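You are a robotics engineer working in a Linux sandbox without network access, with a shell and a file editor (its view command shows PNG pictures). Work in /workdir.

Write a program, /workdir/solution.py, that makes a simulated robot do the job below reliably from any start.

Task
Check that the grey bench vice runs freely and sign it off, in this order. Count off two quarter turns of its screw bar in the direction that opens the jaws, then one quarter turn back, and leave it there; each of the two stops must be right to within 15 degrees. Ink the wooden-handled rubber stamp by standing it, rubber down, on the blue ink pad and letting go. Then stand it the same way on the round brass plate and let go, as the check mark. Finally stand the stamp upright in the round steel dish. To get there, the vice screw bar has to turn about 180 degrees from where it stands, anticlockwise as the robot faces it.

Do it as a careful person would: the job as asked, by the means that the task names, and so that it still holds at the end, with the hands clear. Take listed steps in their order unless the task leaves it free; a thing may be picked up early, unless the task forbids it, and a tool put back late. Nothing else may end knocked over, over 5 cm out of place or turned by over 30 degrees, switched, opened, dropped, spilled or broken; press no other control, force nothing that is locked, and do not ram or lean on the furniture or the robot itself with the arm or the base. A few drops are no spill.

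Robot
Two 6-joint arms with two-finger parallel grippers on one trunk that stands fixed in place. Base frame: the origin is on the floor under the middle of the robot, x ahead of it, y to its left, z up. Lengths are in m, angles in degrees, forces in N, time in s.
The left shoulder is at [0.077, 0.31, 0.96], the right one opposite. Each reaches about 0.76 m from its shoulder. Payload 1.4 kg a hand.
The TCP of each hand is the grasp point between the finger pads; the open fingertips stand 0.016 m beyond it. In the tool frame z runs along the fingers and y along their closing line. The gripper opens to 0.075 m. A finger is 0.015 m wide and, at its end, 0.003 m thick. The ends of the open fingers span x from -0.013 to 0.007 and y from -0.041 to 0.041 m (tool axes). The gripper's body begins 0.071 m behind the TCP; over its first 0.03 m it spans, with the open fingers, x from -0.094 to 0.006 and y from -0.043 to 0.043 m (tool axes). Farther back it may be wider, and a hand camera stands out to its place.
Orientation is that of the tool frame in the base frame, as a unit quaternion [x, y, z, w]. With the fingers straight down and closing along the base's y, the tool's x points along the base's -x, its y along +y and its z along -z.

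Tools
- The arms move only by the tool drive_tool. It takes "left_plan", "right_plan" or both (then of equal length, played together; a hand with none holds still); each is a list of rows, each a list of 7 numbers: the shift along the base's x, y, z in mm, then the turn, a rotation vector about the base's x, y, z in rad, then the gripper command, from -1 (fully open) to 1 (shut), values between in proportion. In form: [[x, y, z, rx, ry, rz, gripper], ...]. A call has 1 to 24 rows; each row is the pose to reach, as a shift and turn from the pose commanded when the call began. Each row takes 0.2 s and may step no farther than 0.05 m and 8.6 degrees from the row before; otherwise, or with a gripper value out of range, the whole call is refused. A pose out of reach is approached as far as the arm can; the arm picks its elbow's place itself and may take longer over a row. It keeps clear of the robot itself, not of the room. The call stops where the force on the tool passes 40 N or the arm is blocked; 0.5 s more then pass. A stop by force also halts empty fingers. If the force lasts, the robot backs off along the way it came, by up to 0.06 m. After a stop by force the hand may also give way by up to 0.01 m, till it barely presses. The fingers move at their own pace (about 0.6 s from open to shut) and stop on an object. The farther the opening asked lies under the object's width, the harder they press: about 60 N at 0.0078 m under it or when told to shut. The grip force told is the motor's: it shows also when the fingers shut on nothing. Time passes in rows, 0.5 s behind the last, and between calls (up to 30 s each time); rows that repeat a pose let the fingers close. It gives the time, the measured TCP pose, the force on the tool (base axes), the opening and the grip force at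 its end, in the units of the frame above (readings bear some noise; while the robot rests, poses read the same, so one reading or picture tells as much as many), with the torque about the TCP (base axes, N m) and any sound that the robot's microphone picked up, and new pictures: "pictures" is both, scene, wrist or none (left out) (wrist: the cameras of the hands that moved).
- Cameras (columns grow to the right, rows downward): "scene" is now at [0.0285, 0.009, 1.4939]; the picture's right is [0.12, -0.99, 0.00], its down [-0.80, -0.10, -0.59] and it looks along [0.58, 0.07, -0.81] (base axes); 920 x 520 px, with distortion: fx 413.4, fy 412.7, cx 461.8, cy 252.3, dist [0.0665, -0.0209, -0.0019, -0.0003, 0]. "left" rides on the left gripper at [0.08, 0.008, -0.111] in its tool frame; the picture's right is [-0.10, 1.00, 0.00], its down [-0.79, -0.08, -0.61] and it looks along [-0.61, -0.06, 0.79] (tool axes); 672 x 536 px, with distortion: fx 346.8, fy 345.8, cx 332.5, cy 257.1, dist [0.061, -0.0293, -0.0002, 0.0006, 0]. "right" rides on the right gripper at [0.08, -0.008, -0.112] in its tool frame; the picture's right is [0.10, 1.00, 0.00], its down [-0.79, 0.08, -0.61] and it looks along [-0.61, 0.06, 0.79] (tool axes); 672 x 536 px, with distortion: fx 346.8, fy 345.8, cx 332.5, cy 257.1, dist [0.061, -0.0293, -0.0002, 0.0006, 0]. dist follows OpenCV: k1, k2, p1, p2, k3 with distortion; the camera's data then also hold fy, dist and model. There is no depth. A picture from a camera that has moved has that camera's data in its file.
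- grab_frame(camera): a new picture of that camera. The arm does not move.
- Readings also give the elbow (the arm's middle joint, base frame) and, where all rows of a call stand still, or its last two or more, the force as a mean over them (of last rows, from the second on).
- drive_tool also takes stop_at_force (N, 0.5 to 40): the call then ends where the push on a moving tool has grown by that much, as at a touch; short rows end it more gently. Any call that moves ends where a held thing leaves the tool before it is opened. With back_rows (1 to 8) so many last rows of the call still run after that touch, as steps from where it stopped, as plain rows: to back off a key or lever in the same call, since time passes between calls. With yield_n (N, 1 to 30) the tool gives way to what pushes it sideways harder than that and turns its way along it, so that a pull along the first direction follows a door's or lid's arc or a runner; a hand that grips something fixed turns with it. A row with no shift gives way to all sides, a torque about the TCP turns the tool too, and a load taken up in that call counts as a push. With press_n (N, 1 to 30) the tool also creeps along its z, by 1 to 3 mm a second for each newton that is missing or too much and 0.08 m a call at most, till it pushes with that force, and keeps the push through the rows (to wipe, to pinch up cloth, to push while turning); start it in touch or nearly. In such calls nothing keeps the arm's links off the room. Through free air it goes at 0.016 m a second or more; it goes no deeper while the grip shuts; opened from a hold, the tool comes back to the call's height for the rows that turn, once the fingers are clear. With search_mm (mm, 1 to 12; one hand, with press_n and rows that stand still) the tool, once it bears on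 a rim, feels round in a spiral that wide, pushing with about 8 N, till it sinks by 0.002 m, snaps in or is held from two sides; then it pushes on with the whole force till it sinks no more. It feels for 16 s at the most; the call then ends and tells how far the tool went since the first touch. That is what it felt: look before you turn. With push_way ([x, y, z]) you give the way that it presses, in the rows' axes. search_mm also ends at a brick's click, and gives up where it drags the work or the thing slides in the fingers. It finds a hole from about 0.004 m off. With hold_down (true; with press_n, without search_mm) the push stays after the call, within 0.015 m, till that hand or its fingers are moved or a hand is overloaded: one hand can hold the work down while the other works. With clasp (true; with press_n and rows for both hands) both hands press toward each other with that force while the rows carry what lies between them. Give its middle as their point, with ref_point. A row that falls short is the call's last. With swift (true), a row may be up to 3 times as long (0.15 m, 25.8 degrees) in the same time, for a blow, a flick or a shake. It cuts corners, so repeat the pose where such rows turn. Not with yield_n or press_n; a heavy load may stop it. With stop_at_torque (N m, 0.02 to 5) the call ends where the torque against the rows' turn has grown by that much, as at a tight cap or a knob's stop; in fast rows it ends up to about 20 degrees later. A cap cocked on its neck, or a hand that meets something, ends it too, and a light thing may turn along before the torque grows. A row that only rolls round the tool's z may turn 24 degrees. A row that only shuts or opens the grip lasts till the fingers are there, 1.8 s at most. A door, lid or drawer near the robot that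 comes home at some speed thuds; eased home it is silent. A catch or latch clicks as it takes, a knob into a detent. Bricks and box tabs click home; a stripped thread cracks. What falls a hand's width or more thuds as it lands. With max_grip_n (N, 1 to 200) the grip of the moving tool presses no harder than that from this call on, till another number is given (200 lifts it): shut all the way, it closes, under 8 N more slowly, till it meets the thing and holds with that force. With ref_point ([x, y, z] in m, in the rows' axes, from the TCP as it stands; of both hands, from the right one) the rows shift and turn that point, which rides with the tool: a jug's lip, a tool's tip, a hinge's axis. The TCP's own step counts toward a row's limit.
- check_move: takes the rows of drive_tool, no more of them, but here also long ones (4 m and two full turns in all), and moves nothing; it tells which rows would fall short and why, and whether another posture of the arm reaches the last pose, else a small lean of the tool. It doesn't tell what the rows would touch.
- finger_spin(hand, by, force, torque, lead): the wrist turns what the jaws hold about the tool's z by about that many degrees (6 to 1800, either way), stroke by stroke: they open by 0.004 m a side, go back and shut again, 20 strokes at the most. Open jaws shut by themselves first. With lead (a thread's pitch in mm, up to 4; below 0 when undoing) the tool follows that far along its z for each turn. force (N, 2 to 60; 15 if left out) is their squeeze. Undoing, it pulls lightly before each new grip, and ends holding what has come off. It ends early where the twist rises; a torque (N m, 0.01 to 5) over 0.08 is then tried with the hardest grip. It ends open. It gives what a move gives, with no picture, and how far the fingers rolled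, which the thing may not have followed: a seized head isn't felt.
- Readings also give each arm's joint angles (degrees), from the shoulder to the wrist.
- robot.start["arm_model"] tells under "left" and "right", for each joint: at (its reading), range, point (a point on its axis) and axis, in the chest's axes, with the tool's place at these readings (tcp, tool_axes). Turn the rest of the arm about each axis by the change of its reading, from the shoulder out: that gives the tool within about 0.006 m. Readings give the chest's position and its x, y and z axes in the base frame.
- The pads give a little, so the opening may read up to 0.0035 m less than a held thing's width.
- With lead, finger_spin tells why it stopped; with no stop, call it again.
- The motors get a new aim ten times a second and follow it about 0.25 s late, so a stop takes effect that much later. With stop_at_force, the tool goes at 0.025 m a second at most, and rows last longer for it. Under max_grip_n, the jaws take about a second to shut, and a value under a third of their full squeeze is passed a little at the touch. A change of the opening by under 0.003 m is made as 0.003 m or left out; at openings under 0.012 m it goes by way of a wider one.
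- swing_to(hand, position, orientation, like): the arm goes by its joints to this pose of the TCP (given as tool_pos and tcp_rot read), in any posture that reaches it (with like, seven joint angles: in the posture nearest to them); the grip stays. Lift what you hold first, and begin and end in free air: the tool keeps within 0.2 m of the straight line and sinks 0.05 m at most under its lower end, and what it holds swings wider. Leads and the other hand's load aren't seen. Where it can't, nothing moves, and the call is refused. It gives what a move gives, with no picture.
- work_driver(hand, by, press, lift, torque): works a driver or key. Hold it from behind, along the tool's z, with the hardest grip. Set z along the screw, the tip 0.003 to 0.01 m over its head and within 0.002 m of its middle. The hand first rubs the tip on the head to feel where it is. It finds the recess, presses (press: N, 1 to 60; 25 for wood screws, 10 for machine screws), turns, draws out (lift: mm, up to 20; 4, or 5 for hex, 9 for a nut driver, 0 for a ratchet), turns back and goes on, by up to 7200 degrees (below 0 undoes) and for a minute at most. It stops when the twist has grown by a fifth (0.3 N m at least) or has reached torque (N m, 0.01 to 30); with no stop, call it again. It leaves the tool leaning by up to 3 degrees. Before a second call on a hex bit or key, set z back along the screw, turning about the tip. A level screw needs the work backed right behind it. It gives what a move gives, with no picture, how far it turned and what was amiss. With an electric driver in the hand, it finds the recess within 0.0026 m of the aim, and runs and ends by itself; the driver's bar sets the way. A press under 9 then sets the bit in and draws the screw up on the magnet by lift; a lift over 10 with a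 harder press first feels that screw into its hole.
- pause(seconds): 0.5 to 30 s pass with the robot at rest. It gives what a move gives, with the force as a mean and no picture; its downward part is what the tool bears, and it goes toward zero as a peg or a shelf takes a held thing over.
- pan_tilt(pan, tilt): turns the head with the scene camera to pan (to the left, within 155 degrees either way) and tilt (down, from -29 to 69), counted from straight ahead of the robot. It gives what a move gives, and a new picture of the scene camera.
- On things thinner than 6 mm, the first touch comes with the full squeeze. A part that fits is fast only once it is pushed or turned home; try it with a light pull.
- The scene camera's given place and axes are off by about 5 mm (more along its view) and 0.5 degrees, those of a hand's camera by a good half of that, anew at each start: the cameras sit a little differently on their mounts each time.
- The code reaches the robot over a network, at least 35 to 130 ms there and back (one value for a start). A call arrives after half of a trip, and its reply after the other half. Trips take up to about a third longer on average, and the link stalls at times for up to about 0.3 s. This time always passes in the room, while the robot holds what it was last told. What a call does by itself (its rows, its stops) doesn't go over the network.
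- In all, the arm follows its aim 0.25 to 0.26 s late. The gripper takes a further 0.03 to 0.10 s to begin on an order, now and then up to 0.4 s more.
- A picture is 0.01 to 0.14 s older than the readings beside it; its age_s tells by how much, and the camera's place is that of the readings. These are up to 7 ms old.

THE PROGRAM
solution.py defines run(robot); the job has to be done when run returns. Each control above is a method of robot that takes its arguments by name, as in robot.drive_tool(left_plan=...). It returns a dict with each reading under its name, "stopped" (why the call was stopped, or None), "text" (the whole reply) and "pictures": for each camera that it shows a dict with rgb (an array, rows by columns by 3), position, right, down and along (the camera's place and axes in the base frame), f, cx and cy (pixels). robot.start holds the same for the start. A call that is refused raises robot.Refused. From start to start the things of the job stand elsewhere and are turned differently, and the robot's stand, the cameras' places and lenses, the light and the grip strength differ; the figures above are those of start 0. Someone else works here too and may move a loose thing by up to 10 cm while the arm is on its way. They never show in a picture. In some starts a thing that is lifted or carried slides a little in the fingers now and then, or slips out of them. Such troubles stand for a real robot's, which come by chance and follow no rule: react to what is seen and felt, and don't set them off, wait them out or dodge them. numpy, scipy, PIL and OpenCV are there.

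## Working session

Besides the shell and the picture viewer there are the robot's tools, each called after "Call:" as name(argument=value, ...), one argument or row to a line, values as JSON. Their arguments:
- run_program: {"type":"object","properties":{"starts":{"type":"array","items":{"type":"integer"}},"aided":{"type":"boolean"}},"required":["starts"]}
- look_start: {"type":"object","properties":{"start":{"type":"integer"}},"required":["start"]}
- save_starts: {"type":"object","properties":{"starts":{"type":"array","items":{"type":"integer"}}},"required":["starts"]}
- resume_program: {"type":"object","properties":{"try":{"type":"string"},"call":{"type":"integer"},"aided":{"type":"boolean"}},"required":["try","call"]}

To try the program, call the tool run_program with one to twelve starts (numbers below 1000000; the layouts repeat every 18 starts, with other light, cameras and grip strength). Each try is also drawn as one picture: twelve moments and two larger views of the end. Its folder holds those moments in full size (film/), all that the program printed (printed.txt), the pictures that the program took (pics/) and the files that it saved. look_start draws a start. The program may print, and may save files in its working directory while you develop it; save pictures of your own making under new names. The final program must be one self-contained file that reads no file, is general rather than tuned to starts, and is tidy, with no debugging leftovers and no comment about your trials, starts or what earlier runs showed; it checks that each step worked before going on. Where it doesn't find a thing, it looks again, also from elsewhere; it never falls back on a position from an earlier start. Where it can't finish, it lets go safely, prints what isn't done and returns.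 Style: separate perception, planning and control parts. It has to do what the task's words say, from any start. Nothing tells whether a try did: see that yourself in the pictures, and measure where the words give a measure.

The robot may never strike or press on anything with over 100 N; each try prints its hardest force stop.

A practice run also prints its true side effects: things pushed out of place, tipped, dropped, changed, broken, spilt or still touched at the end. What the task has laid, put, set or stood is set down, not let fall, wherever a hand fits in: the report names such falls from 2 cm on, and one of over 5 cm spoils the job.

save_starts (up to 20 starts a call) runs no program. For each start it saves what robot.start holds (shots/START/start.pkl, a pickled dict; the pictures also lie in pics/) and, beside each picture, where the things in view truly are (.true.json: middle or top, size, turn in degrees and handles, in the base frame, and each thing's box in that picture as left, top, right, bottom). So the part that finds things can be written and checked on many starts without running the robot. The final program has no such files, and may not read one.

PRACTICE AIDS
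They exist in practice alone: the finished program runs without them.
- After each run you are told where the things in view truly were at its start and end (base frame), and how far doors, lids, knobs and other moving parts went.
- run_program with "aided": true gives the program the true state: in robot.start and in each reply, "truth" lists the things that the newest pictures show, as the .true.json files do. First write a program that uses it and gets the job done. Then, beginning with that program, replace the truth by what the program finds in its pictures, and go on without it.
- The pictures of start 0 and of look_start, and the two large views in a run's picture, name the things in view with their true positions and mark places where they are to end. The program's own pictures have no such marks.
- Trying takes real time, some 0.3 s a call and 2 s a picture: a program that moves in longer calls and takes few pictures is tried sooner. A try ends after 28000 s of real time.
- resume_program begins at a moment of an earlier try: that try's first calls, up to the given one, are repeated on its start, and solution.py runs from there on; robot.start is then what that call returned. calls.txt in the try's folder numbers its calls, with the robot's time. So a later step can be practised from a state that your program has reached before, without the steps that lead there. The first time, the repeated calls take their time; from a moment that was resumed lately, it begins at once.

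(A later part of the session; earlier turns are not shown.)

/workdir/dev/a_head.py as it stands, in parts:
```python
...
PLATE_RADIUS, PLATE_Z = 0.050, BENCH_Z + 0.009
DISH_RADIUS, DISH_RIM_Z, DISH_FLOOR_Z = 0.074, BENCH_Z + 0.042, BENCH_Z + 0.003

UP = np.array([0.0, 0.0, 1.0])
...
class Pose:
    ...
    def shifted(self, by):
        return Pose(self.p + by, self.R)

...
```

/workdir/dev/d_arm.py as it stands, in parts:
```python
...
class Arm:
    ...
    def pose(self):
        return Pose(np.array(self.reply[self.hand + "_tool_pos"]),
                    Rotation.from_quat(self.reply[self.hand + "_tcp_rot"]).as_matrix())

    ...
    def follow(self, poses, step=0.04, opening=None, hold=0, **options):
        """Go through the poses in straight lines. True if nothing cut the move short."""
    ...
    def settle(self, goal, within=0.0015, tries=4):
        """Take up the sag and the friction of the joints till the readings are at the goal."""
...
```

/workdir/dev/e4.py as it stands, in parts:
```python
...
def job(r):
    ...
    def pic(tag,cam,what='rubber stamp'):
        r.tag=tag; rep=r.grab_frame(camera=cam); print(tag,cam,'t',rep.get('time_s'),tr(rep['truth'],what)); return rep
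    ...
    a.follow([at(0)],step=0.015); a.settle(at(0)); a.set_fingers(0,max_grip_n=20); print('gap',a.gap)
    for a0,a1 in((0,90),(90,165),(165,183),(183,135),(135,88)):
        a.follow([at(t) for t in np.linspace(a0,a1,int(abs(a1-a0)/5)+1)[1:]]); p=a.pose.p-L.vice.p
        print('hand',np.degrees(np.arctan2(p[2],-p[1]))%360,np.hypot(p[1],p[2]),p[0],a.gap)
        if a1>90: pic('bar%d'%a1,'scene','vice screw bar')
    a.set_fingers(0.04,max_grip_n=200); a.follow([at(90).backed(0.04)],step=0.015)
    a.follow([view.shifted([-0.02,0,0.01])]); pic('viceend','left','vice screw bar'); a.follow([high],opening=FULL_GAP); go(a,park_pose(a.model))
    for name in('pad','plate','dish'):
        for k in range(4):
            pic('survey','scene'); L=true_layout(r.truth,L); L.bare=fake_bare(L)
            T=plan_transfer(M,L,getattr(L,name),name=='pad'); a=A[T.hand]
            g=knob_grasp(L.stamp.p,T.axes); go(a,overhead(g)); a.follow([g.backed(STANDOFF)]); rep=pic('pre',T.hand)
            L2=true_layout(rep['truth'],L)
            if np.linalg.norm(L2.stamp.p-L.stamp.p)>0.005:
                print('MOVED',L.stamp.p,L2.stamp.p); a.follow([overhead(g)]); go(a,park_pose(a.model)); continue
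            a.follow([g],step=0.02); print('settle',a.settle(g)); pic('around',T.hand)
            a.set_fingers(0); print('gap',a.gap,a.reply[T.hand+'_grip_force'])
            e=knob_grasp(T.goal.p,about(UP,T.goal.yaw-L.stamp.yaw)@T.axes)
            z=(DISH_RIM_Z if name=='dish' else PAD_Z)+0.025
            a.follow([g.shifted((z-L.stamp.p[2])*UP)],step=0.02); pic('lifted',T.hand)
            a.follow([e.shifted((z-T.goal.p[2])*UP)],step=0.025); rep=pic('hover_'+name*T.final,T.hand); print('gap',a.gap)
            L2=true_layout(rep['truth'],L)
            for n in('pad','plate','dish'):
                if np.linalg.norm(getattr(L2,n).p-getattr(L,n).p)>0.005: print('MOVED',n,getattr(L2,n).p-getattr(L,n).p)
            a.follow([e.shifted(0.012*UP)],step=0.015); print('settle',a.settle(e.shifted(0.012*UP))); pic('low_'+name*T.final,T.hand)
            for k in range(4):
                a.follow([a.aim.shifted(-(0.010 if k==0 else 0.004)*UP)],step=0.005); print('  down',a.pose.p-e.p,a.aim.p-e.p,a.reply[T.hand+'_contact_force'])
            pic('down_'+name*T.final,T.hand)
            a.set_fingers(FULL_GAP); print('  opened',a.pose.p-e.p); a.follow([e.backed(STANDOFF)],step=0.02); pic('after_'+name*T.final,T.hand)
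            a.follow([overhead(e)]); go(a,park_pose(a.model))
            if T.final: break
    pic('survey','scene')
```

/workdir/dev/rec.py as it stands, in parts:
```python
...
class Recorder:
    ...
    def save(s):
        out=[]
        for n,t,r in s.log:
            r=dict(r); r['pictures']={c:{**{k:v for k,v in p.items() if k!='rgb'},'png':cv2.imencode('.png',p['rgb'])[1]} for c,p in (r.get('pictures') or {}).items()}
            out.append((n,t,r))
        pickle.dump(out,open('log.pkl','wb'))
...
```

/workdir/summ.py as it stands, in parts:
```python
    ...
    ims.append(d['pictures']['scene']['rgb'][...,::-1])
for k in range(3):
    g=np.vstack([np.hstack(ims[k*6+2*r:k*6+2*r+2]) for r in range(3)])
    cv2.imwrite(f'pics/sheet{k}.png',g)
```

```bash
cd /workdir; head -42 runs/005_start0/printed.txt | cut -c1-150; cat > dev/load.py <<'E'
import pickle, cv2, numpy as np
def load(run):
    log=pickle.load(open(f'/workdir/runs/{run}/log.pkl','rb'))
    for n,t,r in log:
        for p in r['pictures'].values(): p['rgb']=cv2.imdecode(p.pop('png'),1)
    return log
def sheet(ims,cols,scale=1,out='/workdir/pics/sheet.png'):
    L=[]
    for tag,im in ims:
        if im.shape[:2]==(536,672): im=im[::-1,::-1]
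        im=cv2.resize(np.ascontiguousarray(im[...,::-1]),None,fx=scale,fy=scale,interpolation=cv2.INTER_AREA if scale<1 else cv2.INTER_CUBIC)
        cv2.putText(im,tag,(4,14),0,0.45,(0,255,0),1); L.append(im)
    H=max(i.shape[0] for i in L); W=max(i.shape[1] for i in L)
    g=np.zeros((H*((len(L)+cols-1)//cols),W*cols,3),np.uint8)
    for k,i in enumerate(L): g[k//cols*H:k//cols*H+i.shape[0],k%cols*W:k%cols*W+i.shape[1]]=i
    cv2.imwrite(out,g)
E
python3 - <<'E'
exec(open('dev/load.py').read())
log=load('005_start0')
ims=[(t,p['rgb']) for n,t,r in log[1:] for c,p in r['pictures'].items() if c!='scene' and not t.startswith(('down','lifted'))]
sheet(ims,4,0.7)
E
```

```text
viceview left t None {'centre': [0.375, 0.26, 0.896], 'now': 0.0}
vicepre left t None {'centre': [0.375, 0.26, 0.896], 'now': 0.0}
gap 0.0114
hand 85.1821715142097 0.07024820282398685 -9.999999999998899e-05 0.0114
hand 160.60853213057348 0.07198347032479056 0.0028000000000000247 0.0109
bar165 scene t None {'centre': [0.372, 0.26, 0.896], 'now': 162.0}
hand 179.19646531388895 0.0713070122778959 0.0030000000000000027 0.0109
bar183 scene t None {'centre': [0.372, 0.26, 0.896], 'now': 180.5}
hand 137.41465652085083 0.0704904248816816 0.003300000000000025 0.0112
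bar135 scene t None {'centre': [0.373, 0.26, 0.896], 'now': 138.5}
hand 87.49594915839299 0.06866556633422606 0.005599999999999994 0.0109
viceend left t None {'centre': [0.373, 0.26, 0.896], 'now': 89.3}
survey scene t None {'centre': [0.65, -0.152, 0.889], 'yaw': 17.0, 'tilt': 0, 'foot_top_z': [0.85, 0.928]}
pre right t None {'centre': [0.65, -0.152, 0.889], 'yaw': 17.0, 'tilt': 0, 'foot_top_z': [0.85, 0.928]}
settle 0.00019760624442603954
around right t None {'centre': [0.65, -0.152, 0.889], 'yaw': 17.0, 'tilt': 0, 'foot_top_z': [0.85, 0.928]}
gap 0.0299 60.0
lifted right t None {'centre': [0.645, -0.152, 0.908], 'yaw': 17.0, 'tilt': 2, 'foot_top_z': [0.868, 0.949]}
hover_pad right t None {'centre': [0.555, 0.048, 0.925], 'yaw': 91.0, 'tilt': 2, 'foot_top_z': [0.885, 0.965]}
gap 0.0299
settle 0.0012116923577287838
low_pad right t None {'centre': [0.555, 0.05, 0.91], 'yaw': 91.0, 'tilt': 2, 'foot_top_z': [0.87, 0.95]}
  down [0.0001 0.0001 0.0057] [-0.0003  0.0036  0.0034] [1.2, -0.1, 1.1]
  down [0.0011 0.0006 0.0044] [-0.0003  0.0036 -0.0006] [1.2, 0.4, 1.8]
  down [0.002  0.0012 0.0037] [-0.0003  0.0036 -0.0046] [-0.2, 0.3, 2.6]
  down [0.0028 0.0025 0.0035] [-0.0003  0.0036 -0.0086] [0.5, -0.2, 1.7]
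down_pad right t None {'centre': [0.558, 0.052, 0.903], 'yaw': 91.0, 'tilt': 1, 'foot_top_z': [0.864, 0.943]}
  opened [0.0021 0.0019 0.0011]
after_pad right t None {'centre': [0.559, 0.052, 0.903], 'yaw': 91.0, 'tilt': 0, 'foot_top_z': [0.864, 0.942]}
survey scene t None {'centre': [0.559, 0.052, 0.903], 'yaw': 91.0, 'tilt': 0, 'foot_top_z': [0.864, 0.942]}
pre right t None {'centre': [0.559, 0.052, 0.903], 'yaw': 91.0, 'tilt': 0, 'foot_top_z': [0.864, 0.942]}
settle 0.0012208143048010242
around right t None {'centre': [0.559, 0.052, 0.903], 'yaw': 91.0, 'tilt': 0, 'foot_top_z': [0.864, 0.942]}
gap 0.0291 60.3
lifted right t None {'centre': [0.557, 0.05, 0.919], 'yaw': 91.0, 'tilt': 2, 'foot_top_z': [0.88, 0.959]}
hover_plate right t None {'centre': [0.532, -0.16, 0.924], 'yaw': 81.0, 'tilt': 2, 'foot_top_z': [0.884, 0.963]}
gap 0.0291
settle 0.0010168342593329998
low_plate right t None {'centre': [0.53, -0.16, 0.913], 'yaw': 81.0, 'tilt': 1, 'foot_top_z': [0.873, 0.952]}
  down [-0.0011 -0.0004  0.0042] [-0.0009 -0.0008  0.0007] [-3.2, 0.8, 1.6]
  down [-0.0009 -0.0001  0.0001] [-0.0009 -0.0008 -0.0033] [0.3, 0.3, 1.6]
  down [-0.0013 -0.0001 -0.0031] [-0.0009 -0.0008 -0.0073] [0.8, 1.6, 1.5]
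```

View /workdir/pics/sheet.png

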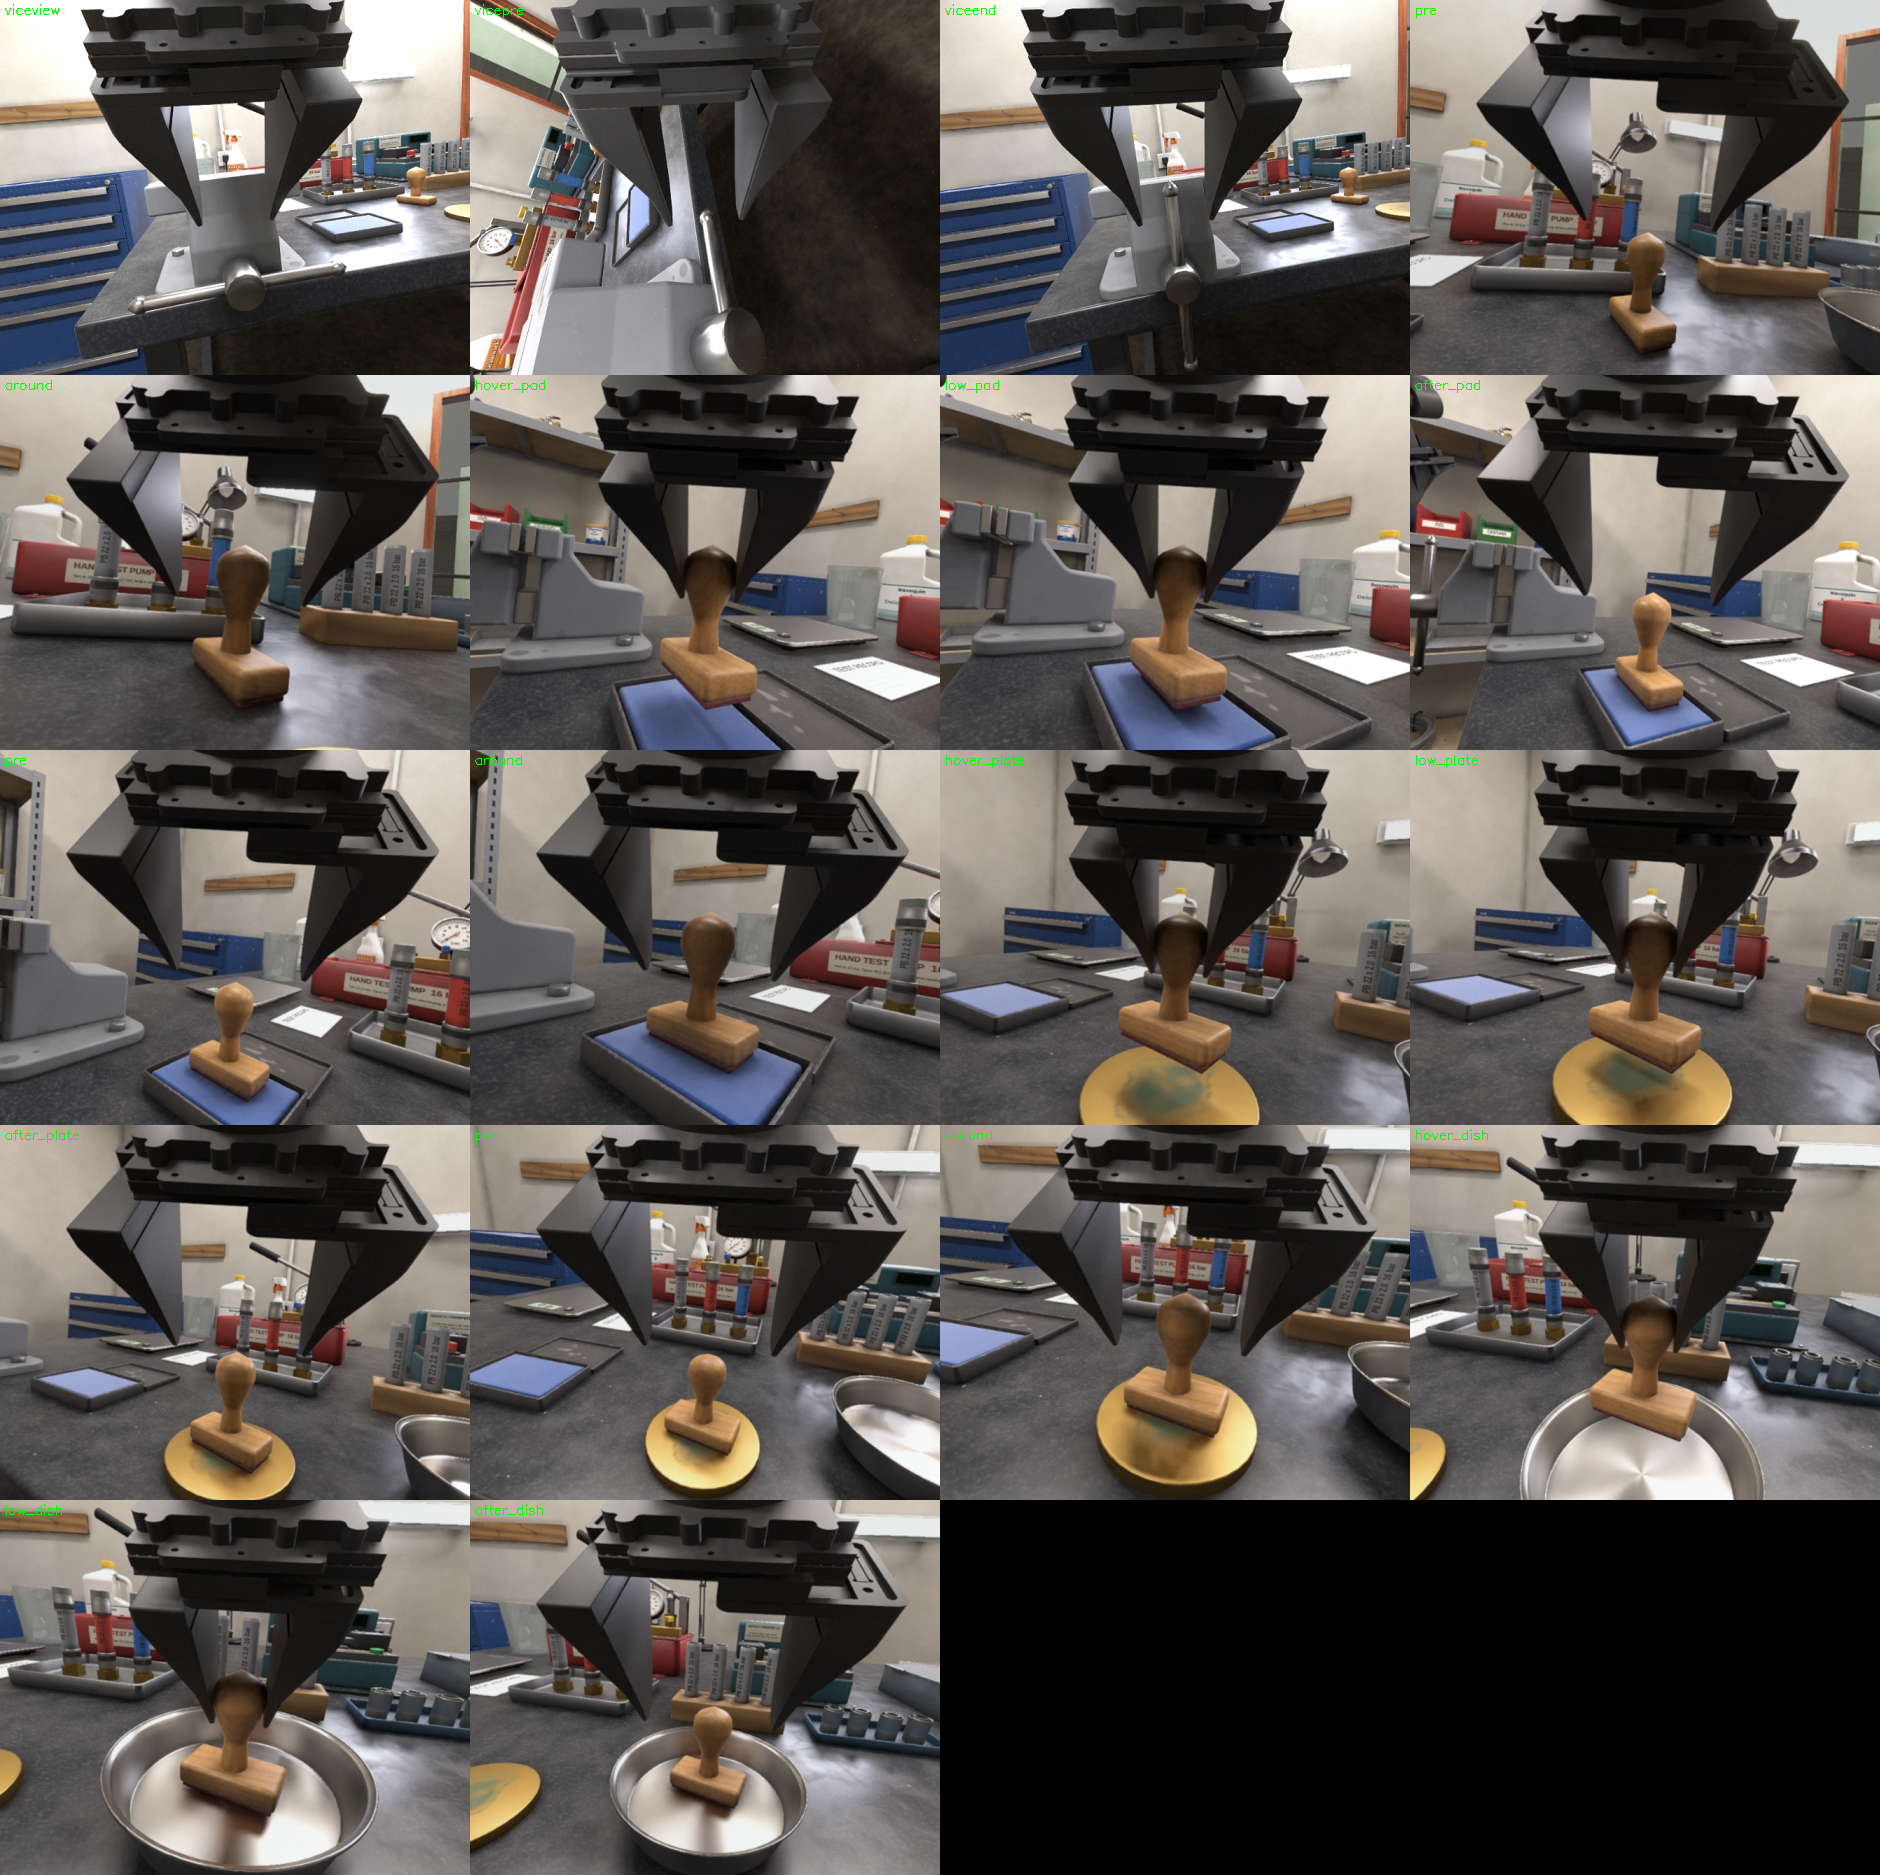

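```bash
cd /workdir; sed -i 's/BENCH_Z + 0.042, BENCH_Z + 0.003/BENCH_Z + 0.042, BENCH_Z + 0.014/' dev/a_head.py
python3 - <<'E'
s=open('dev/e4.py').read()
s=s.replace("step=0.02); pic('lifted',T.hand)","step=0.02); a.settle(g.shifted((z-L.stamp.p[2])*UP),0.006,2); print('gap',a.gap)")
s=s.replace("a.follow([e.shifted((z-T.goal.p[2])*UP)],step=0.025)","a.follow([e.shifted((z-T.goal.p[2])*UP+a.aim.p-a.pose.p)],step=0.025)")
s=s.replace("            pic('down_'+name*T.final,T.hand)\n","")
s=s.replace("for k in range(4):\n                a.follow([a.aim","for k in range(3):\n                a.follow([a.aim")
s=s.replace("""                if np.linalg.norm(getattr(L2,n).p-getattr(L,n).p)>0.005: print('MOVED',n,getattr(L2,n).p-getattr(L,n).p)""","""                if np.linalg.norm(getattr(L2,n).p-getattr(L,n).p)>0.005:
                    print('MOVED',n,getattr(L2,n).p-getattr(L,n).p)
                    if n==name: e=e.shifted(getattr(L2,n).p-getattr(L,n).p); a.follow([e.shifted((z-T.goal.p[2])*UP)])""")
open('dev/e4.py','w').write(s)
E
cat dev/a_head.py dev/c_plan.py dev/d_arm.py dev/rec.py dev/e4.py > solution.py
```

```text
(no output)
```

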